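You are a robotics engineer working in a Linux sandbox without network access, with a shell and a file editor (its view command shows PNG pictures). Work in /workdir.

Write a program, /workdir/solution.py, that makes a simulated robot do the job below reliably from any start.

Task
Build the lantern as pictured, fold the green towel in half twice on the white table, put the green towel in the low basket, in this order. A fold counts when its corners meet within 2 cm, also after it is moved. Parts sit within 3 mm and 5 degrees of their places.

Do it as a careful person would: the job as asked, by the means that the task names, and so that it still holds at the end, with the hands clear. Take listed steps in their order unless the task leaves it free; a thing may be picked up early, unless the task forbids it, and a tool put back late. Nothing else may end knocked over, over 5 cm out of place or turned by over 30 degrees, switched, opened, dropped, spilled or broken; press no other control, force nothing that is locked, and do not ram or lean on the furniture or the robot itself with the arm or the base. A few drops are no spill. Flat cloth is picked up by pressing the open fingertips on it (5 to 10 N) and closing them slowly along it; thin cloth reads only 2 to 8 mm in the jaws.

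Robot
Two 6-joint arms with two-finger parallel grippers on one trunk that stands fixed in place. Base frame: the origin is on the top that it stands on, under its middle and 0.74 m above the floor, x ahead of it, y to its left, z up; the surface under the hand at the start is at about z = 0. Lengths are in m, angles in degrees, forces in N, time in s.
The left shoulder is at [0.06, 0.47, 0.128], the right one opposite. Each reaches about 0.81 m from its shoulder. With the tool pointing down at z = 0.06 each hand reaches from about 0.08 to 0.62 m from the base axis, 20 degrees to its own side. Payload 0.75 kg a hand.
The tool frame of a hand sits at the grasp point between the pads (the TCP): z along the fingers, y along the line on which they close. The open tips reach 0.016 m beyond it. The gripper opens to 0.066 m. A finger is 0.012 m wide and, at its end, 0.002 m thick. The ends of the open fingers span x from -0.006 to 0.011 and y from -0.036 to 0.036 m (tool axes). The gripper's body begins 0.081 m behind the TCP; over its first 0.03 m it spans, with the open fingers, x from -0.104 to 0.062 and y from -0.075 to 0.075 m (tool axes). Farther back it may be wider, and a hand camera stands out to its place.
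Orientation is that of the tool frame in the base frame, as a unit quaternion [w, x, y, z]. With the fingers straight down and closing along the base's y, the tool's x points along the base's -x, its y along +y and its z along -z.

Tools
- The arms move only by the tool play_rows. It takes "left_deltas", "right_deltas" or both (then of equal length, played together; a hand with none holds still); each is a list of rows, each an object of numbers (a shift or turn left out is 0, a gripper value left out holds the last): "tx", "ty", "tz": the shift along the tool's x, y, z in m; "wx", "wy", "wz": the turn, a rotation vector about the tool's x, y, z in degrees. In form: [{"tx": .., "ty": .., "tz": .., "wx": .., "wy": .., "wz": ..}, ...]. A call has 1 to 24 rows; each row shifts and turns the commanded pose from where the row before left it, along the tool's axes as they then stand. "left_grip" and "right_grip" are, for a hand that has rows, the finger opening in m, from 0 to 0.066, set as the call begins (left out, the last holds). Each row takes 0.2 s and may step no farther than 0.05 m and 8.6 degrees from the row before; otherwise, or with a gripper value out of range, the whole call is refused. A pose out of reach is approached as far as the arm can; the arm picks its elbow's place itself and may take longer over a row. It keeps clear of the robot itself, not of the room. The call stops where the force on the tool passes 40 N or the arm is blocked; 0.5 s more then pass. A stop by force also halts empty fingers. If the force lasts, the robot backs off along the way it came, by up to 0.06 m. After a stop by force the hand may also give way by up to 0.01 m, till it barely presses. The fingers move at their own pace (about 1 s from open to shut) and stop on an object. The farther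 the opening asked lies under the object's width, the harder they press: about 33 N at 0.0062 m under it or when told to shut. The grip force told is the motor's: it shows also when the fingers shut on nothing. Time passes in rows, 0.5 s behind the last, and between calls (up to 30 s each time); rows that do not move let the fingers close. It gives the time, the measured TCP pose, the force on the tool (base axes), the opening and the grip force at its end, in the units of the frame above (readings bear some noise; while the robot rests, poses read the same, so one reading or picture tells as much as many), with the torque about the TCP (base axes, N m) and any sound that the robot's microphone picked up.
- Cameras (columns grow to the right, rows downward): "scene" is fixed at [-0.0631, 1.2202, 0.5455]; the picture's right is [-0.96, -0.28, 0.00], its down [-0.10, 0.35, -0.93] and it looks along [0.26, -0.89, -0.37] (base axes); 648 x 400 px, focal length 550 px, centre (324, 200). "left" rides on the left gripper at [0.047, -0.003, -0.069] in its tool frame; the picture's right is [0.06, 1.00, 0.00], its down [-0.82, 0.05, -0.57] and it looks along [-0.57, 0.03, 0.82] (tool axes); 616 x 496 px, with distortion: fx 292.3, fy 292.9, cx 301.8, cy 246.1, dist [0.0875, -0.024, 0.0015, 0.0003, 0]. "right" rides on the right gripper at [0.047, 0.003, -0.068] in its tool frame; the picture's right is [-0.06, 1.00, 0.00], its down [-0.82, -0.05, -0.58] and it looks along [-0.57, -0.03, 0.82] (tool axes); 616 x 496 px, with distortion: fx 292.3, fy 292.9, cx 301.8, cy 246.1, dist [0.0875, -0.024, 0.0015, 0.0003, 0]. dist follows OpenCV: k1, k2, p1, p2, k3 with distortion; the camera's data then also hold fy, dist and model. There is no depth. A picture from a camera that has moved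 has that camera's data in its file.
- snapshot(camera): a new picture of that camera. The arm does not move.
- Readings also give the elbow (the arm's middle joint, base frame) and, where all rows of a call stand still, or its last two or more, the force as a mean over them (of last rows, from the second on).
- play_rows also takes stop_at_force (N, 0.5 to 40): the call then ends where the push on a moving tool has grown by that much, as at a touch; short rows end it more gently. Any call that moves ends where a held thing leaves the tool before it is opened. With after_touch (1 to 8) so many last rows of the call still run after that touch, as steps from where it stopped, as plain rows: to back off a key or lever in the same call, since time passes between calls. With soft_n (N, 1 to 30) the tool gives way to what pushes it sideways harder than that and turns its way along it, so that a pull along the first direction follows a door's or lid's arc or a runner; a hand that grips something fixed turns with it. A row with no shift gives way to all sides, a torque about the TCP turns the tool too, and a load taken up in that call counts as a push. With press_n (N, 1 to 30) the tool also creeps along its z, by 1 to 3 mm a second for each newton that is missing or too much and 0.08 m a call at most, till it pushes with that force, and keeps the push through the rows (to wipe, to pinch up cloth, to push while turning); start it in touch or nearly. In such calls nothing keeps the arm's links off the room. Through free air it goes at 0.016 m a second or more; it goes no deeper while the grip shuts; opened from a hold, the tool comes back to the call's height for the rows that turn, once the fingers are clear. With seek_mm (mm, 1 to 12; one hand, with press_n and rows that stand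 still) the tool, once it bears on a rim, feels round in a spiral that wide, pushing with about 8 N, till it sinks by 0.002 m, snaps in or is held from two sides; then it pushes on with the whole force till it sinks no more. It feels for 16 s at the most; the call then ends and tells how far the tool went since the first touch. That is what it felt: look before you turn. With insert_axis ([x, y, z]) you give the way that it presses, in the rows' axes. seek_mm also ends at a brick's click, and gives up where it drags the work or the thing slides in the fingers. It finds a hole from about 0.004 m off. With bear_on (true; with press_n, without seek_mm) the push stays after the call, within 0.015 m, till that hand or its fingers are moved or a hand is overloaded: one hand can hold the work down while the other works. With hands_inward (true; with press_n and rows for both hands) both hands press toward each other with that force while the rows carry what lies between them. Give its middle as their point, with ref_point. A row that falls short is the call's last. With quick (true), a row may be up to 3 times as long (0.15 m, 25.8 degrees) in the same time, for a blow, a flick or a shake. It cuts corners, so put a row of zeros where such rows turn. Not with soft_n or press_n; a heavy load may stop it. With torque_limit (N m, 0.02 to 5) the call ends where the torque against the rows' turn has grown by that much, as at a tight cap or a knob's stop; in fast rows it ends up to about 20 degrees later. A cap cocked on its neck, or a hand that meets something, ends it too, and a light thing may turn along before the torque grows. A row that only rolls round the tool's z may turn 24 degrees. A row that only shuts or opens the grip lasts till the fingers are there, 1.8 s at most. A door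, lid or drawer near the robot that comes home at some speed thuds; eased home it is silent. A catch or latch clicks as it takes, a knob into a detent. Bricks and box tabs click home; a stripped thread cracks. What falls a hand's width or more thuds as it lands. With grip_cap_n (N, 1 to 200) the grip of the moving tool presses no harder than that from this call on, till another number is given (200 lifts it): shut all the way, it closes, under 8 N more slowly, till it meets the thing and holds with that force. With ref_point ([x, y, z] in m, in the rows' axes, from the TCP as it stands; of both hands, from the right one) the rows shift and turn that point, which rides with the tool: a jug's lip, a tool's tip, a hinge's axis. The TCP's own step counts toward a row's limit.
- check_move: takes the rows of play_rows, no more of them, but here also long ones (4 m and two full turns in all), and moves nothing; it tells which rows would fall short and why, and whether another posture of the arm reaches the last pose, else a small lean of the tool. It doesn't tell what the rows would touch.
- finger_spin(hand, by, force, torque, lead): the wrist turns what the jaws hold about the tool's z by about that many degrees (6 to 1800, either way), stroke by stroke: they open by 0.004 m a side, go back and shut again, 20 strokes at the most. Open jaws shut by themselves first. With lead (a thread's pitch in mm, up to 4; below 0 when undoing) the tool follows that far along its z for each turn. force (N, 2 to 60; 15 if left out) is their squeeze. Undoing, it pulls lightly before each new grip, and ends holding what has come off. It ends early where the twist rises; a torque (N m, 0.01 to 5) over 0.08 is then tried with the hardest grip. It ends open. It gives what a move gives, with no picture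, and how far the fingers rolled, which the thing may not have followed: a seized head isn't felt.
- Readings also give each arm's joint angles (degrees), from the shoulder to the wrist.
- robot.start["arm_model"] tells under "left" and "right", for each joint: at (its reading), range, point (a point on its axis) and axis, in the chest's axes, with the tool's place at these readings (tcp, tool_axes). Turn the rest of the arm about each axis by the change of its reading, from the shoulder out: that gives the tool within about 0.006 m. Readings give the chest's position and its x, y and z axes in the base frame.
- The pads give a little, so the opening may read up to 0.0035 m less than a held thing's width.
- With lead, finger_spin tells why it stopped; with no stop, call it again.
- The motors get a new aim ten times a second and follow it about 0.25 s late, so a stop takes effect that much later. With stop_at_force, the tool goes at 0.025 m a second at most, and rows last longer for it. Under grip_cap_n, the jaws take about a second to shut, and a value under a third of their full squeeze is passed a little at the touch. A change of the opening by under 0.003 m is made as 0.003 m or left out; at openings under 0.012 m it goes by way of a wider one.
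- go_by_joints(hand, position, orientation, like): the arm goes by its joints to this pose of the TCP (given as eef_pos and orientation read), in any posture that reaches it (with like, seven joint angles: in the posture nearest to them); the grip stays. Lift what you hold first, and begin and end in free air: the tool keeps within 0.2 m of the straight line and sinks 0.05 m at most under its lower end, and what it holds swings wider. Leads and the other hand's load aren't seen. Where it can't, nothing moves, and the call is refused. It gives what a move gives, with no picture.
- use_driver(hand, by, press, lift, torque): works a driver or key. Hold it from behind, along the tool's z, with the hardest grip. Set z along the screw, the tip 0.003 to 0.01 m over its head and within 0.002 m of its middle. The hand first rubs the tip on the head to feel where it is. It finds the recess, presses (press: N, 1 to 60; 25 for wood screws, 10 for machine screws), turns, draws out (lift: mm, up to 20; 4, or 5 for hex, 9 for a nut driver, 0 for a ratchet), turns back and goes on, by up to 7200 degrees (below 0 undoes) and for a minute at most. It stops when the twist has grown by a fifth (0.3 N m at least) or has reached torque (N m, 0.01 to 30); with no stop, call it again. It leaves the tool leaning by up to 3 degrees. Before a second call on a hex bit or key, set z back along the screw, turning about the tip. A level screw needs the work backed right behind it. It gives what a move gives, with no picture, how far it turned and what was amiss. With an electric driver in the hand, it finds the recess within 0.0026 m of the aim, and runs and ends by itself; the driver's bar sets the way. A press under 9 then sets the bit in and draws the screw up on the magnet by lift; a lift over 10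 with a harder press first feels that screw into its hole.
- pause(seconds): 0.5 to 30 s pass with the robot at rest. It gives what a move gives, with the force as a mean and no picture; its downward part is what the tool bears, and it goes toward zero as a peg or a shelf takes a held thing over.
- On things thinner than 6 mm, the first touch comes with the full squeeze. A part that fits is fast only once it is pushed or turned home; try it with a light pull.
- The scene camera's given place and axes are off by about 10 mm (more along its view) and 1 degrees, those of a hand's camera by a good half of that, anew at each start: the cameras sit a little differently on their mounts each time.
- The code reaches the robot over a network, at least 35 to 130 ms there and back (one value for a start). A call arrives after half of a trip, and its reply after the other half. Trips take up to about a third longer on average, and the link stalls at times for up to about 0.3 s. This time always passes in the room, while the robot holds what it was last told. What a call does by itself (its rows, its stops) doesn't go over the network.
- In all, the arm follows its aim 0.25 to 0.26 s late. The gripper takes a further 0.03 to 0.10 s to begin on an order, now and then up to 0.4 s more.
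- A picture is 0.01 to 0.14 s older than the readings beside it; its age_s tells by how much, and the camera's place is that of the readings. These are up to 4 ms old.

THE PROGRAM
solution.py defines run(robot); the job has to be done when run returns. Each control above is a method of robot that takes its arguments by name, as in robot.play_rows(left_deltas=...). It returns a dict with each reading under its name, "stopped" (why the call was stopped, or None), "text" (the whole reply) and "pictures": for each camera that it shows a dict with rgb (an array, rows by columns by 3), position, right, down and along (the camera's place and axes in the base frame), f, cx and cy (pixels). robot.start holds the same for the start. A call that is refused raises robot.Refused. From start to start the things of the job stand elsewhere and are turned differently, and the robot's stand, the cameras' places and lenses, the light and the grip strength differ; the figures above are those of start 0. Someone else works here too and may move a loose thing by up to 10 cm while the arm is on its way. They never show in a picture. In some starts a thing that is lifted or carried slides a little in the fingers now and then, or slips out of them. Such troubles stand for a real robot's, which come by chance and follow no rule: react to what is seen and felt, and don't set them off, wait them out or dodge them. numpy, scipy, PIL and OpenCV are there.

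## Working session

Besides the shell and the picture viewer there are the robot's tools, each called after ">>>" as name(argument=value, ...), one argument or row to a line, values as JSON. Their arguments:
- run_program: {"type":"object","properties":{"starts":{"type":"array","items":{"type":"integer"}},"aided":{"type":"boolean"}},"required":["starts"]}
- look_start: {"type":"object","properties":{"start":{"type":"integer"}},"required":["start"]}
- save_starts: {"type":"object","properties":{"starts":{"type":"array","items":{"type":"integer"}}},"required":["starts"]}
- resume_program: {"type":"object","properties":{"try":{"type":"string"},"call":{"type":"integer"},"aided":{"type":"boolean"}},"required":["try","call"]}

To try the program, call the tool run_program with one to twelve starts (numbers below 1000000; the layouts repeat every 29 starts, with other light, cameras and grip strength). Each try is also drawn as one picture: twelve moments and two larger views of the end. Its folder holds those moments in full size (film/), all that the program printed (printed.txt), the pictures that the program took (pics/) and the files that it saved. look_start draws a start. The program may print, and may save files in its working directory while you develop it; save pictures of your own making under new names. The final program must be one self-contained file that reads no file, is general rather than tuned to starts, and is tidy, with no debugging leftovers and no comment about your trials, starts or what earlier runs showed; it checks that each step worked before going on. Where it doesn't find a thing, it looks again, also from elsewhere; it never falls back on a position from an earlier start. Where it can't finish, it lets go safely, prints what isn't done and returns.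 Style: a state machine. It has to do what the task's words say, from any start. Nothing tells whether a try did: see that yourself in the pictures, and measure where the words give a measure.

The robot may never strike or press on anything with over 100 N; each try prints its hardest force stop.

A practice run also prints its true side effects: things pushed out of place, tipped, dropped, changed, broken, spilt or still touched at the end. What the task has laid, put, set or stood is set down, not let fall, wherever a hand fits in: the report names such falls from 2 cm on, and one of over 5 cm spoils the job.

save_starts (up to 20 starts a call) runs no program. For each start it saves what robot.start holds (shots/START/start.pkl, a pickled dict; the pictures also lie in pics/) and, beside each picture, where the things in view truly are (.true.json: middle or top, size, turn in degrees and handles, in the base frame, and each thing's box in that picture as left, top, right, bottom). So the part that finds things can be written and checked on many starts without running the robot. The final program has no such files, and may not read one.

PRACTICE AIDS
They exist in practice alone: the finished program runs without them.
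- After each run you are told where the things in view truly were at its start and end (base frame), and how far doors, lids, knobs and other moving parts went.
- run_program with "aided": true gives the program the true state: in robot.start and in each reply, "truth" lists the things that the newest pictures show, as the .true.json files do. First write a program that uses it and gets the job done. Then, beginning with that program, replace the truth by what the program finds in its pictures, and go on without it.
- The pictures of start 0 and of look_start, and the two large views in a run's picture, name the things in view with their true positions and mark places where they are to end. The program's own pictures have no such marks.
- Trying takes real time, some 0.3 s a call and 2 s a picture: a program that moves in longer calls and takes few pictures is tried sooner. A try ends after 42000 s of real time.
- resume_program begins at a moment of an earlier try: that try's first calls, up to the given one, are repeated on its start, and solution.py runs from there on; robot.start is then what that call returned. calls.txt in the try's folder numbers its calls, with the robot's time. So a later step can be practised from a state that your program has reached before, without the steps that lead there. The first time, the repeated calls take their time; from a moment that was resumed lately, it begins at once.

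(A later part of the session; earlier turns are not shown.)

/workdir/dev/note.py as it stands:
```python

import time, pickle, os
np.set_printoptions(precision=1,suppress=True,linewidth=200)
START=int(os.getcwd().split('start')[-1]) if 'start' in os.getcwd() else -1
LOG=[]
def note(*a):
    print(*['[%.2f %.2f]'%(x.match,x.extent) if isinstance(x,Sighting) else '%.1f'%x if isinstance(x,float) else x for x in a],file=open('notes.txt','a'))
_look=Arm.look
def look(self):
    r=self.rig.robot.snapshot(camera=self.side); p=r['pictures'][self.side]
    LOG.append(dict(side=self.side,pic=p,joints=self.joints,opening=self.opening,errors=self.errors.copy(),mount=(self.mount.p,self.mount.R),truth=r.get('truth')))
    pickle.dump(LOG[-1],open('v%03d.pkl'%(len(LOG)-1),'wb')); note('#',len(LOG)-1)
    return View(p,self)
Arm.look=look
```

```bash
cd /workdir && cat mk.sh && wc -l src/*.py && cat src/70_towel.py
```

```text
#!/bin/bash
# usage: mk.sh [python lines]  builds the practice solution.py from src/*, the practice hooks and the given lines
cd /workdir; (cat src/*.py dev/note.py dev/hooks.py; for x in "$@"; do if [ -f "$x" ]; then cat "$x"; else echo "$x"; fi; done) > solution.py; python3 -c "import ast;ast.parse(open('/workdir/solution.py').read())" && wc -l solution.py
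   110 src/10_geometry.py
   159 src/20_camera.py
   249 src/30_arm.py
   305 src/40_parts.py
   492 src/50_lantern.py
   182 src/60_cloth.py
   529 src/70_towel.py
   172 src/90_job.py
  2198 total


# ---------------------------------------------------------------- handling the towel

LOOKOUTS = [(0.35, 0.1, 0.0), (0.35, -0.2, 0.0), (0.35, -0.45, 0.0), (0.35, 0.35, 0.0)]
INSET = 0.018                              # how far from its tip the fingers take a corner
CORNER_OPENING = 0.058
# How far the hands aim beyond their goals and beside them. The inner layers of the second fold come out longer
# than the outer ones; the first fold is laid aside by half of that, so that both pairs of corners share it.
FIRST_AIM, SECOND_AIM = {"left": (0.02, 0.0125), "right": (0.029, 0.0175)}, {"left": (0.022, -0.004)}
# The way of the lower fingertip in under the folded towel: the share of the depth, and how far beside the hold.
SLICE, SLICE_LEAN = [(-0.33, 0.105), (0.22, 0.055), (0.61, 0.022), (0.83, -0.008), (1.0, 0.006)], 42
# The way of the fingertips as they lay it in the basket: along it, share of the way across, height, lean, rows.
# The hand leans as the towel lands just as it did when it took it, so that the upper half keeps its length.
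LAY = [(0.04, 0.25, 0.315, 30, 6), (0.115, 0.25, 0.222, 42, 7), (0.08, 0.3, 0.183, 42, 4), (0.008, 0.5, 0.107, 42, 6),
       (-0.05, 0.6, 0.055, 30, 5), (-0.085, 0.6, 0.038, 30, 4)]
EMPTY = 0.001                              # fingers that shut farther than this hold no cloth
HOLDING = {1: 0.002, 2: 0.004, 4: 0.0085}  # and farther than this, not all of so many layers


def within_reach(arm, tips, R):
    """The hand with its fingertips at a point, leaning away from the shoulder as far as that takes."""
    for lean in range(0, 61):
        pose = tips_at(tips, turned(direction(arm.bearing(tips) - 90) * lean) @ R)
        joints = arm.joints_for(pose)
        if joints is not None and joints[2] > 36:
            return pose
    raise Trouble(f"the {arm.side} hand cannot reach {tips.round(3)}")


def at_ease(arm, *poses):
    """Whether the arm reaches these poses with some way left in every joint."""
    joints = [arm.joints_for(pose, margin=4) for pose in poses]
    return all(q is not None and q[2] > 36 for q in joints)


def track(arm, stops):
    """Rows that take the fingertips through these (point, axes, number of rows)."""
    last, path = Pose(arm.target.outward(TIPS), arm.target.R), []
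    for point, R, count in stops:
        goal = Pose(point, within_reach(arm, point, R).R)
        between = [last.toward(goal, (i + 1) / count) for i in range(count)]
        path += [arm.needs(within_reach(arm, pose.p, pose.R)) for pose in between]
        last = goal
    return path


def rise_angle(layers, opening):
    """The lean at which one fingertip stands on the table and the other on so many layers."""
    return np.degrees(np.arcsin(min(0.5, (0.0035, 0.0055)[layers - 1] / max(opening, MM))))


def edge_at(rim, across):
    """How far inward the towel begins at a place beside a corner."""
    inward = rim[(np.abs(rim[:, 1] - across) < 0.008) & (np.abs(rim[:, 0]) < 0.02), 0]
    return inward.mean() - 0.001 if len(inward) else 0.0


class Pinch:
    """A hand's hold on an edge of the towel: the outer finger comes from beside it, the inner one from above."""

    def __init__(self, arm, inward, facing, aside=0.0, depth=0.04, opening=0.055):
        self.arm, self.inward, self.opening = arm, inward, opening
        self.along, self.across = direction(inward), direction(inward + 90)
        self.facing = facing               # where the camera looks, from the inward heading
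        self.aside = aside                 # how far the hold is from the corner, along `across`
        self.depth = depth                 # and how far from the edge
        self.nod = 0.0

    def axes(self, lean, nod=0.0):
        """The hand with its fingertips leaning inward, and by `nod` the way that the camera looks."""
        return turned(-self.across * lean) @ hand_axes(self.inward + self.facing, nod)

    def pose(self, tips, lean):
        return tips_at(tips, self.axes(lean, self.nod))

    def gape(self, opening, lean):
        """From between the fingertips to the tip of the inner finger."""
        jaws = self.axes(lean, self.nod)[:, 1]
        return jaws * np.sign(jaws @ self.along) * opening / 2


class Hands:
    """What the two hands can do with cloth: look at it, slide it, take it, carry it and let it go."""

    def __init__(self, rig, lantern):
        self.rig, self.left, self.right = rig, rig.left, rig.right
        self.lantern, self.basket = lantern, None
        self.paths, self.summit = {}, 0    # the carry under way, and the row from which it goes on rather than back

    def other(self, arm):
        return self.right if arm is self.left else self.left

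    def nearer_arm(self, point):
        return self.left if point[1] > 0 else self.right

    def room(self, arm, pose, opening=OPEN):
        """How far the hand in this pose stays from the other hand, the lantern, the trunk, the basket and the table's back."""
        points, others = pose.outward(hand_hull(opening)), self.other(arm).target.outward(hand_hull(0.0))
        posts = np.array([(*self.lantern[:2], FOOT.radius, SEAT[CROWN] + CROWN.height), (0, 0, 0.05, 0.5)])
        return min(np.linalg.norm(points[:, None] - others, axis=2).min() - 0.025, clearance(points, posts),
                   self.basket.clearance(points) - 0.004, (0.545 + 0.3 * points[:, 2] - points[:, 0]).min())

    def reach(self, arm, pose, opening=OPEN):
        """Goes to a pose over the lantern and the basket, or just over the towel if it is near."""
        arm.travel(pose, 0.07 if length((arm.target.p - pose.p)[:2]) < 0.08 else 0.15, opening)

    def park(self, arm):
        bearing = -35 if arm is self.left else 35
        pose = Pose(at_height(arm.shoulder + direction(bearing) * 0.2, 0.22), hand_axes(bearing))
        if length(arm.target.p - pose.p) > 0.02:
            arm.travel(pose, 0.15, OPEN)

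    def camera_over(self, arm, spot, yaw, height, lean=0):
        """The hand with its camera at this height and the spot in the part of the picture that the fingers leave free."""
        for lean in range(lean, 50, 2):
            R = hand_axes(yaw, lean)
            eye = at_height(spot, height) - direction(yaw) * height * np.tan(np.radians(lean + 14))
            pose = Pose(eye - R @ arm.mount.p, R)
            if arm.reaches(pose) and arm.needs(pose)[2] > 34:
                return pose
        raise Trouble(f"the {arm.side} hand cannot look at {spot.round(3)}")

    def look_at(self, spot):
        arm = self.nearer_arm(spot)
        self.park(self.other(arm))
        arm.travel(self.camera_over(arm, spot, arm.bearing(spot), 0.32), 0.15, OPEN)
        return arm.look()

    def inspect(self, arm, corner, slack=0.035):
        """Looks closely at a corner of the towel; gives that of the uppermost layer and that of the outline."""
        ways = []
        for aside in (0, -20, 20, -40, 40, -60, 60):
            for lean in (14, 6):
                try:
                    pose = self.camera_over(arm, corner.tip, corner.inward + aside, 0.165, lean)
                except Trouble:
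                    continue
                ways += [pose] if self.room(arm, pose) > 0.015 else []
        self.reach(arm, ways[0] if ways else self.camera_over(arm, corner.tip, arm.bearing(corner.tip), 0.2))
        view = arm.look()
        lowest = Corner(at_height(corner.tip, level(1)), corner.inward)
        return find_corner(view, corner, slack), find_corner(view, lowest, slack, uppermost=False)

    def settle(self, arm, point, R, opening=None):
        """Brings the fingertips to rest at a point in free air, from above."""
        for attempt in range(5):
            arm.play(arm.ease_down(tips_at(point, R), 0.005), opening)
            if length(arm.tips - point) < 0.0012:
                break

    def touch(self, arm, point, R, opening=None):
        """Lowers the fingertips till they bear on something near this point; gives their height."""
        self.settle(arm, point + UP * 0.013, R, opening)
        for height in point[2] + np.arange(0.003, -0.016, -0.0015):
            arm.move(tips_at(at_height(point, height), R), step=0.003, free=False)
            if arm.tips[2] > height + 0.002:
                return arm.tips[2]
        raise Trouble("the fingers find nothing to rest on")

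    def slide(self, grip, goal, turn, layers):
        """Slides and turns the towel by pressing the open fingertips on it."""
        def poses(yaw, lean, z):
            return [tips_at(at_height(grip + (goal - grip) * share, z), hand_axes(yaw + turn * share, lean)) for share in np.linspace(0, 1, 7)]

        ways = [(lean + abs(wrapped(yaw + turn / 2 - arm.bearing(grip))) / 10, arm, yaw, lean)
                for arm in (self.left, self.right) for yaw in heading(goal - grip) + np.array([0, 180]) for lean in range(0, 46, 3)
                if at_ease(arm, *poses(yaw, lean, 0.0), *poses(yaw, lean, 0.06))]
        if not ways:
            raise Trouble("the towel is out of reach")
        _, arm, yaw, lean = min(ways, key=lambda way: way[0])
        self.park(self.other(arm))
        self.reach(arm, poses(yaw, lean, 0.06)[0])
        height = self.touch(arm, at_height(grip, layers * LAYER), hand_axes(yaw, lean)) - 0.0035
        arm.move(*poses(yaw, lean, height), step=0.008, free=False)
        note("slid", arm.side, lean, grip / MM, (goal - grip) / MM, turn, (arm.tips - goal) / MM, arm.force)
        arm.move(arm.target.shifted(UP * 0.05), step=0.01)

    def way_to(self, arm, corner):
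        """The hand's axes for a corner: the fingers close across it, and lean only along it."""
        ways = []
        for half_turn in (0, 180):
            for skew in range(-15, 16, 5):
                for lean in range(-21, 46, 3):
                    poses = [tips_at(corner.inset(INSET) + UP * z, hand_axes(corner.inward + half_turn + skew, lean)) for z in (0, 0.05)]
                    if at_ease(arm, *poses):
                        room = min(0.02, *(self.room(arm, pose, CORNER_OPENING) for pose in poses))
                        awkward = abs(lean) * (2 if lean < 0 else 1) + 1.5 * abs(skew) + half_turn / 10 + abs(arm.needs(poses[0])[5]) / 10
                        ways += [(awkward - 2 * room / MM, poses[0].R, room, half_turn, skew, lean)] if room > 0 else []
        if not ways:
            raise Trouble("a corner of the towel is out of reach")
        note("way", arm.side, *min(ways, key=lambda way: way[0])[2:])
        return min(ways, key=lambda way: way[0])[1]

    def take(self, arm, corner, below=0):
        """Takes a corner from above: one that lies within the towel, or one with so many layers right under it."""
        for attempt in range(2):
            R = self.way_to(arm, corner)
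            self.reach(arm, tips_at(corner.inset(INSET) + UP * 0.05, R))
            guess, corner = corner, find_corner(arm.look(), corner, 0.04)
            if corner is None:
                raise Trouble("a corner of the towel is not where it was")
            if length(corner.tip - guess.tip) < 0.025 and abs(wrapped(corner.inward - guess.inward)) < 15:
                break
        place, beside = corner.inset(INSET), at_height(corner.inset(-0.025), 0)
        under = self.touch(arm, beside if below else at_height(place, LAYER), R, CORNER_OPENING) + below * LAYER
        self.settle(arm, at_height(place, under + 0.02), R)
        lowest = min(under + 0.0015, level(below + 2))                 # the fingers shut just clear of the cloth below
        for height in np.arange(under + 0.0045, lowest, -0.0014):
            path = arm.line(tips_at(at_height(place, height + 0.0005), R), step=0.002)
            arm.play([None] * 3 * (arm.opening < 0.02) + path, CORNER_OPENING, free=False)
            if arm.tips[2] > height + 0.0005:
                arm.move(arm.target.shifted(UP * (height - arm.tips[2])), step=0.0015, free=False)
            if arm.tips[2] < lowest:
                self.settle(arm, at_height(place, height), R)
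            at = arm.tips - at_height(place, under)
            arm.hold_still(5, grip=0)
            note("take", arm.side, "touch", under / MM, "shut", at / MM, "lean", 180 - Pose(R=R).tilt(), "w", arm.opening / MM)
            if arm.opening > EMPTY:
                return corner
        raise Trouble("the fingers have missed the towel")

    def sight_edge(self, pinch, corner, layers, stations):
        """Looks closely at the edge beside a corner, with a nod that suits these (inward, across, lean) of the fingertips.
        Gives a frame at the corner, with x inward, and the towel's rim in it."""
        arm, height = pinch.arm, level((layers + 1) // 2)
        frame = Pose(at_height(corner.tip, 0), about_z(pinch.inward))

        def poses(nod):
            lookout = frame.outward(np.array([0.01, np.clip(pinch.aside, -0.02, 0.02), 0])) - pinch.axes(0, max(nod, 0))[:, 2] * 0.08
            places = [(lookout, 4 * layers)] + [(frame.outward(np.array([x, y, 0])), tilt) for x, y, tilt in stations]
            return [tips_at(place, pinch.axes(tilt, nod)) for place, tilt in places]

        for attempt in range(2):
            nods = [nod for nod in range(-30, 31, 3) if at_ease(arm, *poses(nod))]
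            if not nods:
                raise Trouble("an edge of the towel is out of reach")
            pinch.nod = min(nods, key=abs)
            self.reach(arm, poses(pinch.nod)[0])
            view = arm.look()
            guess, corner = corner, find_corner(view, Corner(at_height(corner.tip, height), corner.inward), 0.035, uppermost=False)
            if corner is None:
                raise Trouble("a corner of the towel is not where it was")
            frame = Pose(at_height(corner.tip, 0), frame.R)
            if length((corner.tip - guess.tip)[:2]) < 0.025:
                break
        return frame, frame.inward(np.pad(Spread([view], height).rim, ((0, 0), (0, 1))))

    def straddle(self, pinch, corner, layers):
        """Sets the open fingers astride the edge beside a corner and presses them down."""
        arm, lean = pinch.arm, rise_angle(layers, pinch.opening)
        scooping = [(pinch.depth, pinch.aside, rise_angle(layers, 0))] if layers > 1 else []
        frame, rim = self.sight_edge(pinch, corner, layers, [(0.01, pinch.aside, lean)] + scooping)
        edge, R = frame.outward(np.array([edge_at(rim, pinch.aside), pinch.aside, 0])), pinch.axes(lean, pinch.nod)
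        middle = edge + pinch.along * (pinch.depth - pinch.opening / 2)
< truncated lines 269-304 >
...", pinch.depth / MM, "edge", np.array([edge_at(rim, y) for x, y in way]) / MM, "nod", pinch.nod, "touch", table[2] / MM + 1)
        arm.move(*(outer_tip_at(place + table) for place in places), step=0.005, free=False)
        for opening in (0.035, 0.02, 0):
            self.narrow(arm, opening, outer_tip_at(places[-1] + table, opening or 0.012), 0.005)

    def carry(self, stops, summit, free=False):
        """Moves the hands together through their stops; after so many of these there is no way back."""
        self.paths = {arm: [arm.aim] + track(arm, stops[arm]) for arm in stops}
        self.summit = sum(stop[2] for stop in next(iter(stops.values()))[:summit])
        note("room", *[min(self.room(a, a.true_pose(q), 0.005) for q in p[len(p) // 2:]) / MM for a, p in self.paths.items()])
        self.rig.play({arm: path[1:] for arm, path in self.paths.items()}, {}, free=free)
        note("carried", *[(arm.tips - stops[arm][-1][0]) / MM for arm in stops], *[arm.opening / MM for arm in stops])
        self.paths = {}

    def release(self, *arms, opening=0.04, away=UP * 0.05):
        self.rig.play({arm: [None] * 4 for arm in arms}, {arm: opening for arm in arms}, free=False)
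        self.rig.play({arm: track(arm, [(arm.target.outward(TIPS) + away, arm.target.R, 5)]) for arm in arms}, {})

    def let_go(self):
        """Ends a carry that was cut short, at its nearer end, and opens the hands there."""
        paths, self.paths = self.paths, {}
        if any(EMPTY < arm.opening < 0.03 for arm in paths):
            row = int(np.mean([np.abs(np.array(path) - arm.joints).sum(1).argmin() for arm, path in paths.items()]))
            self.rig.play({arm: path[row:] if row > self.summit else path[row:0:-1] for arm, path in paths.items()}, {}, free=False)
        for arm in (self.left, self.right):
            if EMPTY < arm.opening < 0.03 and arm.tips[2] > 0.1:
                arm.play(track(arm, [(at_height(arm.tips, 0.09), arm.target.R, 12)]), free=False)
            if arm.opening < 0.03 or arm.tips[2] < 0.03:
                self.release(arm, opening=max(0.04, arm.opening), away=-arm.target.R[:, 2] * 0.06)


class Towel:
    """The towel's part of the job. The first fold goes from far to near, the second from left to right."""

    def __init__(self, rig, lantern):
        self.hands, self.left, self.right = Hands(rig, lantern), rig.left, rig.right
        self.rig = rig
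        self.spread = None                 # the towel as last seen
        self.size = None                   # of the open towel
        self.folds = 0
        self.goals = {}                    # the corners on which each hand has laid its own
        self.tops = {}                     # and its own, as they were seen to lie there
        self.overhang = 0.0                # how far other layers stand out beyond the lowest
        self.pinch = None                  # the hold by which the folded towel is carried

    def find_basket(self):
        hands, views = self.hands, []
        for spot in sorted(np.array(LOOKOUTS), key=lambda spot: spot[1]):
            views.append(hands.look_at(spot))
            basket = find_basket(views, spot, 3)
            if basket:
                views += [hands.look_at(basket.middle + direction(basket.turn) * end) for end in (-0.12, 0.06)]
                basket = find_basket(views, basket.middle, 4, basket.turn + np.arange(-9, 9.1, 1))
            if basket:
                hands.basket = basket
                return
        raise Trouble("the basket is not in sight")

    def look_over(self):
        """Looks till the towel's whole outline has been seen, and tells from its size how often it is folded."""
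        views, spots = [], ([self.spread.middle] if self.spread else []) + list(np.array(LOOKOUTS))
        while spots and len(views) < 10:
            views.append(self.hands.look_at(spots.pop(0)))
            spread = Spread(views, level(min(self.folds + 1, 2)))
            if spread.area > 0.01 and len(spread.unseen) < 8:
                self.spread = spread.measure()
                self.size = self.size or spread.depth * spread.width
                self.folds = int(np.clip(round(np.log2(self.size / (spread.depth * spread.width))), 0, 2))
                note("spread", self.folds, spread.area * 1e4, spread.middle[:2] / MM, spread.turn, *[c.tip[:2] / MM for c in spread.corners])
                return spread
            if spread.area > 0.01:
                crowd = (np.linalg.norm(spread.unseen[:, None] - spread.unseen, axis=2) < 0.1).sum(1)
                spots.insert(0, at_height(spread.unseen[crowd.argmax()], 0))
        raise Trouble("the towel is not wholly in sight")

    def flaps(self):
        """The corners that lie turned over on the open towel, each with the place where it belongs."""
        flaps = [(self.spread.flap(corner), corner.tip) for corner in self.spread.corners]
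        return [(flap, place) for flap, place in flaps if flap]

    def turn_back(self, corners, below=0):
        """Each hand takes a corner and lays it out flat at its place."""
        stops = {}
        for arm, (corner, place) in corners.items():
            start = self.hands.take(arm, corner, below).tip
            way, half, R = unit(at_height(place - start, 0)), length(place - start) / 2, arm.target.R
            stops[arm] = [(at_height(start + way * (half - 0.015), max(half - 0.025, 0.035)), R, 6 + 3 * below),
                          (at_height(place - way * min(0.065, 0.8 * half), 0.035), turned(np.cross(UP, way) * 15) @ R, 7 + 3 * below)]
        self.hands.carry(stops, 1)
        self.hands.release(*stops)

    def open_flap(self):
        corner, place = self.flaps()[-1]
        arm = self.hands.nearer_arm(0.7 * corner.tip + 0.3 * place)
        self.hands.park(self.hands.other(arm))
        self.turn_back({arm: (corner, place)})

    def open_fold(self):
        spread = self.spread
        back = direction(spread.turn) * 2 * spread.depth if self.folds == 1 else direction(spread.turn + 90) * 2 * spread.width
        self.turn_back({arm: (top, top.tip + back + unit(back) * 0.04) for arm, top in self.tops.items()}, self.folds)

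    def place(self):
        """Where the towel's middle should lie for the next step: in reach, and clear of the basket and the lantern."""
        basket, half = self.hands.basket, self.spread.width / 2
        rim = basket.frame.outward(np.array([[-1, 1, 0], [1, 1, 0]]) * [basket.LENGTH / 2, basket.WIDTH / 2, 0])[:, 1].max()
        right_end = max(min(-0.16, self.hands.lantern[1] - 0.11 - 2 * half), rim + 0.155)
        return np.array([(0.325, 0.275, 0.275)[self.folds], right_end + half, 0.0])

    def out_of_place(self):
        off = (self.place() - self.spread.middle)[:2]
        return off[1] > 0.015 + 0.003 * self.folds or (np.abs(off) > ((0.015, 0.015), (0.045, 0.025), (0.07, 0.05))[self.folds]).any() or abs(self.spread.turn) > (8, 12, 25)[self.folds]

    def slide(self):
        place, middle, turn = self.place(), self.spread.middle, -self.spread.turn
        way = place - middle
        if length(way) < 0.03 and abs(turn) > 5:                   # it is turned by drawing one end aside
            way = direction(self.spread.turn + 90) * np.sign(way[1])
        grip = middle if self.folds == 2 else self.spread.leading_spot(way, 0.038)
        self.hands.slide(grip, place + about_z(turn) @ (grip - middle), turn, 2 ** self.folds)
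        self.spread.middle = place

    def fold(self, pinches, goals, span, aim, lean):
        """Lifts the pinched edge upright, sights the goals of its corners again and lays it down on them."""
        hands, layers = self.hands, 2 ** self.folds
        arms, rows = [pinch.arm for pinch in pinches], int(span / 0.035)
        note("shut", *[arm.opening / MM for arm in arms]); tr(self, '')
        if any(arm.opening < HOLDING[layers] for arm in arms):
            raise Trouble("the fingers have missed the towel")
        self.goals = dict(zip(arms, goals))

        def stop(pinch, height, lean, rows, back=0.0, nod=0.0):
            """The fingertips with so much of the cloth hanging from them, the rest lying where it belongs."""
            height = min(height, span / 2 - pinch.depth)
            place = (at_height(self.goals[pinch.arm].tip, height + 0.002 + 0.006 * layers) + pinch.across * (pinch.aside + aim[pinch.arm.side][1])
                     + pinch.along * (aim[pinch.arm.side][0] - pinch.depth - height - back))
            return place, pinch.axes(lean, nod), rows

        hands.carry({pinch.arm: [(at_height(pinch.arm.tips, 0.025) + pinch.along * 0.015, pinch.arm.target.R, 3),
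                                 stop(pinch, span, 12, rows, 0.01, -12 * self.folds)] for pinch in pinches}, 2, free=True)
        for pinch in pinches:
            expected = self.goals[pinch.arm]
            goal = self.goals[pinch.arm] = find_corner(pinch.arm.look(), expected, 0.04, uppermost=False) or expected
            note("goal", pinch.arm.side, (goal.tip - expected.tip)[:2] / MM)
        hands.carry({pinch.arm: [stop(pinch, span, 10, 2), stop(pinch, 0.05, -0.6 * lean, rows),
                                 stop(pinch, 0.015 + 0.005 * layers, -lean, 5)] for pinch in pinches}, 0)
        hands.release(*arms, opening=0.03, away=pinches[0].along * 0.04 + UP * 0.035)

    def fold_once(self):
        near_right, far_right, far_left, near_left = self.spread.corners
        inward, arms = self.spread.turn + 180, (self.right, self.left)
        pinches = [Pinch(self.right, inward, -90, -0.018, opening=0.045), Pinch(self.left, inward, 90, 0.018, opening=0.045)]
        for pinch, corner in zip(pinches, (far_right, far_left)):
            self.hands.straddle(pinch, corner, 1)
        self.rig.play({arm: [None] * 5 for arm in arms}, dict.fromkeys(arms, 0), free=False)
        for pinch in pinches:              # any other hold than on a plain pleat leaves less of the edge beyond the jaws
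            pinch.depth -= np.interp(pinch.arm.opening, (0.003, 0.004, 0.008), (0.005, 0.0, 0.004))
        goals = [Corner(goal.tip - direction(inward) * 0.015, goal.inward) for goal in (near_right, near_left)]
        self.fold(pinches, goals, self.spread.depth, FIRST_AIM, 35)

    def fold_twice(self):
        near_right, _, _, near_left = self.spread.corners
        pinch = Pinch(self.left, self.spread.turn - 90, 90, 0.05, 0.043, 0.049)
        self.hands.park(self.right)
        self.hands.straddle(pinch, near_left, 2)
        self.hands.scoop(pinch)
        self.fold([pinch], [near_right], self.spread.width, SECOND_AIM, 10)

    def misfit(self):
        """How far the uppermost corners lie from those below; one that doesn't show is taken to lie where it was sighted."""
        near_right, _, _, near_left = self.spread.corners
        corners = {self.right: near_right, self.left: near_left} if self.folds == 1 else {self.left: near_right}
        self.hands.park(self.right)
        gaps, self.tops = [], {}
        for arm, corner in corners.items():
            top, outline = self.hands.inspect(arm, Corner(at_height(corner.tip, level(2 * self.folds)), corner.inward))
            if top is None or outline is None:
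                raise Trouble("a corner of the fold is not to be seen")
            self.tops[arm] = top
            gaps += [length((top.tip - lower.tip)[:2]) for lower in (outline, self.goals.get(arm, outline))]
            self.overhang = (self.goals.get(arm, outline).tip - outline.tip) @ direction(self.spread.turn + 90)
            note("misfit", arm.side, (top.tip - outline.tip)[:2] / MM, (top.tip - self.goals.get(arm, outline).tip)[:2] / MM)
        self.goals = {}
        return max(gaps)

    def pick_up(self):
        """Takes all four layers by their open end, beside the corners, and lifts them till they hang free."""
        hands, arm, corner = self.hands, self.right, self.spread.corners[0]
        hands.park(self.left)
        self.pinch = pinch = Pinch(arm, self.spread.turn + 90, -90, -0.032, np.clip(0.02 + self.overhang, 0.036, 0.048))
        hands.slice_under(pinch, corner)
        note("shut", arm.opening / MM); tr(self, '')
        if arm.opening < HOLDING[4]:
            raise Trouble("the fingers have not caught all layers")
        start = arm.tips

        def lift(*stops, free=True):
            hands.carry({arm: [(at_height(start, z) + pinch.along * inward, pinch.axes(lean, pinch.nod), rows)
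                               for inward, z, lean, rows in stops]}, len(stops), free)

        lift((0.025, 0.075, 30, 5), (0.055, 0.13, 12, 5))
        strip = corner.tip + pinch.along * 0.043 - pinch.across * 0.05
        green, _, valid = cloth_from_above(arm.look(), Chart(strip - (0.03, 0.012, 0), strip + (0.03, 0.012, 0), 0.002), level(1))
        note("left behind", (green * valid).sum() / valid.sum() * 100, valid.mean() * 100)
        if (green * valid).sum() > 0.5 * valid.sum():
            lift((0.025, 0.075, 30, 5), (0.0, start[2] + 0.003, SLICE_LEAN, 5), free=False)
            self.overhang = max(self.overhang, 0.016) + 0.008
            raise Trouble("the lowest layer has stayed on the table")
        lift((0.075, 0.22, 12, 4), (0.075, 0.33, 12, 4))

    def lay_in(self):
        """Sights the basket again, lets the towel's lower end down at its far end and draws the rest toward the near end."""
        hands, arm = self.hands, self.right
        centred = self.spread.depth / 2 + self.pinch.aside

        def over_basket(x, y, z, lean, rows):
            point, axes = hands.basket.frame.outward(np.array([x, y, z])), Pinch(arm, hands.basket.turn, -90).axes
            lean = next((less for less in range(lean, 0, -3) if at_ease(arm, tips_at(point, axes(less)))), 12)
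            return point, axes(lean), rows

        views = []
        for x, y, rows in ((0.0, 0.13, 16), (0.08, 0.06, 4), (-0.08, 0.06, 5)):
            hands.carry({arm: [over_basket(x, y, 0.33, 12, rows)]}, 0, free=True)
            views.append(arm.look())
            seen = find_basket(views, hands.basket.middle, 4, hands.basket.turn + np.arange(-30, 31, 1.5))
            if seen:
                hands.basket = seen if length(seen.middle - hands.basket.middle) > 0.015 else hands.basket
                break
        stops = [over_basket(x, centred * share, z, lean, rows) for x, share, z, lean, rows in LAY]
        note("lean", *[180 - Pose(R=R).tilt() for _, R, _ in stops])
        hands.carry({arm: stops}, 0); tr(self, '')
        hands.release(arm, away=-arm.target.R[:, 2] * 0.07)

    def lies_in_basket(self):
        basket = self.hands.basket
        spread = Spread([self.hands.look_at(basket.middle + direction(basket.turn) * end) for end in (-0.1, 0.04)], 0.025)
        beyond = np.abs(basket.frame.inward(np.pad(spread.rim, ((0, 0), (0, 1))))[:, :2]) - [basket.LENGTH / 2, basket.WIDTH / 2]
        note("inside", spread.area * 1e4, beyond.max(0) / MM)
        return spread.area > 0.02 and beyond.max() < 0.008
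```

```bash
cd /workdir && cat dev/tug.py && cat dev/tt.py && cat src/90_job.py
```

```text
# draws the uppermost layer outward: one fingertip pins the ledge, the other drags the top
def tug(job,zin,zout,o=0.03,d=0.013,aside=-0.022,pin=0.006):
    T=job.towel; H=T.hands; arm=T.right; c=LAST[0]
    note('VAR',zin/MM,zout/MM,o/MM,d/MM,aside/MM,pin/MM)
    p=Pinch(arm,90,-90,aside,0,o)
    corner=Corner(np.array([c[:,0].min(),c[:,1].min(),0.008]),45)
    frame,rim=H.sight_edge(p,corner,4,[(0.01,aside,15)])
    edge=frame.outward(np.array([edge_at(rim,aside),aside,0])); note('edge',edge/MM)
    lean=np.degrees(np.arcsin((zin-zout)/(o-d/2))); R=p.axes(lean,p.nod)
    if not hasattr(job,'z0'):
        job.z0=H.touch(arm,edge-p.along*0.04,p.axes(0,p.nod),o); note('z0',job.z0/MM); arm.move(arm.target.shifted(UP*0.04),step=0.01)
    mid=at_height(edge+p.along*pin,job.z0+zout)+p.gape(o,lean)
    H.settle(arm,at_height(mid,0.035),R,o)
    arm.move(tips_at(mid,R),step=0.003,free=False); note('tips',(arm.tips-mid)/MM,arm.force)
    try: arm.play([None]*2,o-d,free=False)
    except Slip: pass
    note('shut',arm.opening/MM,arm.force); tr(job,'')
    try: arm.move(arm.target.shifted(UP*0.04),step=0.005)
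    except Slip: arm.move(tips_at(at_height(mid,0.05),R),step=0.005)
    tr(job,'')
def _go(job):
    job.towel.hands.park(job.towel.left); tr(job,'')
    for v in VARS[START]: tug(job,*v)
Job.look_at_towel=_go
VARS={253:[(0.018,0.011),(0.015,0.008),(0.012,0.006)],255:[(0.015,0.008),(0.012,0.006),(0.009,0.003)],257:[(0.012,0.006),(0.012,0.006)],264:[(0.016,0.0,0.04,0.015,-0.022,-0.003),(0.013,0.0,0.04,0.015,-0.022,-0.003)]}
resume_from({253:('126_start253',326),255:('126_start255',317),257:('126_start257',343),264:('126_start264',331)})
import sys,glob,re,numpy as np
for d in sorted(sum([glob.glob('/workdir/runs/%s*'%a) for a in sys.argv[1:]],[])):
    print(d[-12:]); tag=''
    for l in open(d+'/notes.txt'):
        l=re.sub(' +',' ',l).replace('[ ','[').replace(' ]',']')
        if l.startswith(('tips','opened','shut','TROUBLE','VAR','STOP','edge','z0')): tag+=l.strip()[:60]+' '
        elif l.startswith('TRUTH'):
            c=np.array([list(map(int,p.split(','))) for p in l.split()[1:5]]); d=c-c[0]
            print('  c0 %d,%d'%tuple(c[0,:2]),'p',*-d[1:,1],'x',*d[1:,0],'z',*c[1:,2],'MAX %d'%max(np.linalg.norm((a-b)[:2]) for a in c for b in c),'top',l.split('top ')[1].split()[0],tag); tag=''


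# ---------------------------------------------------------------- the job

class Job:
    """The state machine. Each state does one step and names the next; trouble leads to its fallback state."""

    FALLBACK = {"survey": "survey", "place_foot": "put_back", "pick_part": "put_back", "stand_part_up": "put_back",
                "fit_part": "put_back", "check_part": "put_back", "put_back": "put_back", "find_basket": "find_basket"}
    PATIENCE = 10                          # setbacks allowed for one part or one fold
    TOLERANCE = {1: 0.021, 2: 0.045} # how far apart the corners of each fold may seem to lie

    def __init__(self, robot):
        self.rig = Rig(robot)
        self.lantern, self.towel = Lantern(self.rig), None
        self.state, self.setbacks, self.attempts = "survey", 0, 0
        self.parts = list(PARTS)           # still to be put in place
        self.carried = False               # whether the part in turn has been over the lantern
        self.good_folds, self.in_basket = 0, False

    def step(self):
        try:
            self.state = getattr(self, self.state)()
        except (Trouble, self.rig.robot.Refused) as trouble:
            print(f"{self.state}: {trouble}")
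            note("TROUBLE", trouble)
            self.setbacks += 4 if self.state == "survey" else 1
            if self.state == "finish":
                self.state = None
            else:
                self.state = self.FALLBACK.get(self.state, "let_go") if self.setbacks <= self.PATIENCE else "finish"

    def park(self, arm, bearing, reach=0.24):
        arm.travel(Pose(at_height(arm.shoulder + direction(bearing) * reach, 0.24), hand_axes(bearing)), 0.2, OPEN)

    def survey(self):
        self.park(self.rig.right, 40)
        self.lantern.survey()
        self.park(self.rig.left, 0)
        self.lantern.calibrate_other_arm(self.rig.right)
        self.park(self.rig.right, 40)
        return "place_foot"

    def next_part(self):
        self.parts.pop(0)
        self.setbacks, self.carried = 0, False
        return "pick_part" if self.parts else "find_basket"

    def place_foot(self):
        site = self.lantern.site()
        if length((site - self.lantern.places[FOOT])[:2]) > 0.01:
            self.lantern.pick(FOOT)
            self.lantern.set_down(FOOT, site)
            if not self.lantern.find_foot(self.rig.left.look(), 0.006):
                raise Trouble("the foot does not stand where it was set down")
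        return self.next_part()

    def pick_part(self):
        self.lantern.pick(self.parts[0])
        return "stand_part_up" if is_lying(Pose(R=self.lantern.tilt)) else "fit_part"

    def stand_part_up(self):
        self.lantern.set_down(self.parts[0], self.lantern.stood_at)
        return "pick_part"

    def fit_part(self):
        self.carried = True
        self.lantern.fit(self.parts[0])
        return "check_part"

    def check_part(self):
        self.carried = False
        if not self.lantern.is_seated(self.parts[0]):
            raise Trouble(f"the {self.parts[0].name} does not sit in its place")
        self.lantern.accept(self.parts[0])
        return self.next_part()

    def put_back(self):
        fallen = self.lantern.part_lost or self.carried and not self.lantern.is_holding()
        self.lantern.put_back(self.parts[0])
        self.carried, self.lantern.part_lost = fallen, False
        if self.lantern.foot_lost:
            self.lantern.look_for(FOOT)
        if self.parts[0] is FOOT:
            return "place_foot"
        return "check_part" if fallen else "pick_part"

    def find_basket(self):
        self.towel = self.towel or Towel(self.rig, self.lantern.places[FOOT])
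        self.towel.find_basket()
        return "look_at_towel"

    def look_at_towel(self):
        towel = self.towel
        towel.look_over()
        self.good_folds = min(self.good_folds, towel.folds)
        if towel.folds > self.good_folds:
            return "check_fold"
        if towel.folds == 0 and towel.flaps():
            return "open_flap"
        return "slide_towel" if towel.out_of_place() else ("fold_once", "fold_twice", "pick_up_towel")[towel.folds]

    def attempt(self, action):
        """Does something to the towel, unless that has been tried too often."""
        self.attempts += 1
        if self.attempts > self.PATIENCE:
            self.setbacks = self.PATIENCE
            raise Trouble("the towel does not do as it should")
        action()

    def open_flap(self):
        self.attempt(self.towel.open_flap)
        return "look_at_towel"

    def slide_towel(self):
        self.attempt(self.towel.slide)
        return "look_at_towel"

    def fold_once(self):
        self.attempt(self.towel.fold_once)
        return "look_at_towel"

    def fold_twice(self):
        self.attempt(self.towel.fold_twice)
        return "look_at_towel"

    def check_fold(self):
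        if self.towel.misfit() > self.TOLERANCE[self.towel.folds]:
            print("check_fold: the corners do not meet")
            return "open_fold"
        self.good_folds, self.setbacks, self.attempts = self.towel.folds, 0, 0
        return "slide_towel" if self.towel.out_of_place() else ("fold_twice", "pick_up_towel")[self.good_folds - 1]

    def open_fold(self):
        self.attempt(self.towel.open_fold)
        return "look_at_towel"

    def pick_up_towel(self):
        self.attempt(self.towel.pick_up)
        return "lay_in_basket"

    def lay_in_basket(self):
        self.towel.lay_in()
        return "check_basket"

    def check_basket(self):
        self.in_basket = self.towel.lies_in_basket()
        if not self.in_basket:
            print("check_basket: the towel does not lie within the basket")
        return "finish"

    def let_go(self):
        self.towel.hands.let_go()
        return "find_basket" if self.good_folds == 2 else "look_at_towel"

    def finish(self):
        """Frees both hands, takes them out of the way and tells what is left undone."""
        undone = [f"the lantern's {shape.name} is not in its place" for shape in self.parts]
        undone += ["the towel is not folded twice"] * (self.good_folds < 2) + ["the towel is not in the basket"] * (not self.in_basket)
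        print("Not done: " + "; ".join(undone) if undone else "Done.")
        if self.towel:
            self.towel.hands.let_go()
        elif self.lantern.held is not None:
            self.lantern.put_back(self.parts[0])
        self.park(self.rig.left, -20)
        self.park(self.rig.right, 20)


def run(robot):
    job = Job(robot)
    while job.state:
        job.step()
```

```bash
cd /workdir && sed -n 262,308p src/70_towel.py; cat dev/hooks.py; cat dev/note.py
```

```text
    def narrow(self, arm, opening, pose, step):
        """Sets the grip on the way to a pose; loose cloth between the fingers comes and goes, so that is no slip."""
        for attempt in range(3):
            try:
                return arm.play(arm.line(pose, step=step) + [None] * (1 if opening else 3), opening, free=False)
            except Slip:
                continue

    def scoop(self, pinch):
        """Shuts the fingers on two layers in stages. The inner one pins them, the outer one scoops along the table."""
        pin = pinch.arm.target.outward(TIPS) + pinch.gape(pinch.opening, rise_angle(2, pinch.opening))
        for opening, lift in ((0.037, 0), (0.026, 0), (0.014, 0), (0, 0.002)):
            lean = rise_angle(2, opening)
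            self.narrow(pinch.arm, opening, pinch.pose(pin + UP * lift - pinch.gape(opening or 0.006, lean), lean), 0.007)

    def slice_under(self, pinch, corner):
        """Draws the outer fingertip along the edge and in under all four layers; then the inner one comes down on them."""
        arm, way = pinch.arm, [(share * pinch.depth, pinch.aside - beside) for share, beside in SLICE]
        frame, rim = self.sight_edge(pinch, corner, 4, [(x + 0.02, y, SLICE_LEAN) for x, y in way])
        places = [frame.outward(np.array([x + edge_at(rim, y), y, 0])) for x, y in way]

        def outer_tip_at(place, opening=pinch.opening):
            return pinch.pose(place + pinch.gape(opening, SLICE_LEAN), SLICE_LEAN)

        start = outer_tip_at(places[0])
        if self.basket.clearance(start.outward(hand_hull(pinch.opening))) < 0.005:
            raise Trouble("the basket is in the hand's way")
        arm.play(arm.line(start.shifted(UP * 0.025)), pinch.opening)
        table = UP * (self.touch(arm, start.outward(TIPS), start.R) - start.outward(TIPS)[2] - 0.001)
        note("pinch", arm.side, "depth", pinch.depth / MM, "edge", np.array([edge_at(rim, y) for x, y in way]) / MM, "nod", pinch.nod, "touch", table[2] / MM + 1)
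        arm.move(*(outer_tip_at(place + table) for place in places), step=0.005, free=False)
        for opening in (0.035, 0.02, 0):
            self.narrow(arm, opening, outer_tip_at(places[-1] + table, opening or 0.012), 0.005)

    def carry(self, stops, summit, free=False):
        """Moves the hands together through their stops; after so many of these there is no way back."""
        self.paths = {arm: [arm.aim] + track(arm, stops[arm]) for arm in stops}
        self.summit = sum(stop[2] for stop in next(iter(stops.values()))[:summit])
        note("room", *[min(self.room(a, a.true_pose(q), 0.005) for q in p[len(p) // 2:]) / MM for a, p in self.paths.items()])
        self.rig.play({arm: path[1:] for arm, path in self.paths.items()}, {}, free=free)
        note("carried", *[(arm.tips - stops[arm][-1][0]) / MM for arm in stops], *[arm.opening / MM for arm in stops])
        self.paths = {}

    def release(self, *arms, opening=0.04, away=UP * 0.05):
        self.rig.play({arm: [None] * 4 for arm in arms}, {arm: opening for arm in arms}, free=False)
        self.rig.play({arm: track(arm, [(arm.target.outward(TIPS) + away, arm.target.R, 5)]) for arm in arms}, {})


import io
class Counted:
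    def __init__(s,r,n): s.r=r; s.n=n; s.start=r.start; s.Refused=r.Refused
    def __getattr__(s,k):
        f=getattr(s.r,k)
        def g(**kw):
            s.n+=1; out=f(**kw)
            if out.get('stopped'): note('STOPPED',s.n,out['stopped'])
            return out
        return g
class Pick(pickle.Pickler):
    def persistent_id(s,o):
        if isinstance(o,Counted): return ('robot',)
        if isinstance(o,Shape): return ('shape',o.name)
        if isinstance(o,View): return ('none',)
        if isinstance(o,type) and globals().get(o.__name__) is o: return ('class',o.__name__)
class Unpick(pickle.Unpickler):
    def persistent_load(s,p):
        return {'robot':lambda:s.robot,'shape':lambda:globals()[p[1].upper()],'none':lambda:None,'class':lambda:globals()[p[1]]}[p[0]]()
LAST=[]; BAIL=2; MEND=False; RESUME=None; UNTIL=None; PATCH=lambda job:None
def tr(job,tag):
    if not job.rig.robot.start.get('truth'): return
    r=job.rig.robot.r.snapshot(camera='scene'); job.rig.robot.n+=1
    t=[x for x in r.get('truth') or [] if x['name']=='green towel']
    if not t: return
    t=t[0]; c=np.array(t['own_corners']); LAST[:]=[c]; f=lambda c:' '.join('%d,%d,%d'%tuple(np.round(p*1e3)) for p in c)
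    note('TRUTH',f(c),'| rel',' '.join('%d,%d'%tuple(np.round((p-c[2])[:2]*1e3)) for p in c[[0,1,3]]),'| out',f(np.array(t['corners'])),'top %d open %.2f'%(t['top_z']*1e3,t['lies_open']))
def tints(job,run):
    import glob
    fs=sorted(glob.glob('/workdir/runs/%s*/v0*.pkl'%run))[:30]; ds=[pickle.load(open(f,'rb')) for f in fs]
    for a in (job.rig.left,job.rig.right):
        vs=[View(d['pic'],a) for d in [d for d in ds if d['side']==a.side][:10]]; a.tint=np.median([v.white/v.white[1] for v in vs],axis=0)
def run(robot):
    if RESUME:
        import glob
        u=Unpick(open(glob.glob('/workdir/runs/%s*/ck%03d.pkl'%RESUME)[0],'rb')); u.robot=robot=Counted(robot,RESUME[1]); job=u.load()
    else:
        robot=Counted(robot,0); job=Job(robot)
    job.attempts=getattr(job,'attempts',0); job.good_folds=getattr(job,'good_folds',job.towel.folds if job.towel else 0); job.in_basket=False; PATCH(job); t0=time.time()
    while job.state and job.state!=UNTIL:
        Pick(open('ck%03d.pkl'%robot.n,'wb')).dump(job); note('==',job.state,'call',robot.n,'real',int(time.time()-t0))
        st=job.state; job.step()
        if job.towel and (job.setbacks>=BAIL or job.state=='open_fold' and not MEND) or job.setbacks>=BAIL+3: break
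        if st in ('open_flap','slide_towel','fold_once','fold_twice','pick_up_towel','lay_in_basket','let_go','open_fold') : tr(job,st)
    Pick(open('ck%03d.pkl'%robot.n,'wb')).dump(job); note('== end',job.state,'call',robot.n,'real',int(time.time()-t0))
def resume_from(table):
    global RESUME
    RESUME=table[START]
R76={130:('076_start130',351),131:('076_start131',298),132:('076_start132',313),133:('076_start133',326),134:('076_start134',380),136:('076_start136',431),137:('076_start137',323)}
Lantern.tilt=np.eye(3); Lantern.part_lost=False; Lantern.stood_at=None

import time, pickle, os
np.set_printoptions(precision=1,suppress=True,linewidth=200)
START=int(os.getcwd().split('start')[-1]) if 'start' in os.getcwd() else -1
LOG=[]
def note(*a):
    print(*['[%.2f %.2f]'%(x.match,x.extent) if isinstance(x,Sighting) else '%.1f'%x if isinstance(x,float) else x for x in a],file=open('notes.txt','a'))
_look=Arm.look
def look(self):
    r=self.rig.robot.snapshot(camera=self.side); p=r['pictures'][self.side]
    LOG.append(dict(side=self.side,pic=p,joints=self.joints,opening=self.opening,errors=self.errors.copy(),mount=(self.mount.p,self.mount.R),truth=r.get('truth')))
    pickle.dump(LOG[-1],open('v%03d.pkl'%(len(LOG)-1),'wb')); note('#',len(LOG)-1)
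    return View(p,self)
Arm.look=look
```

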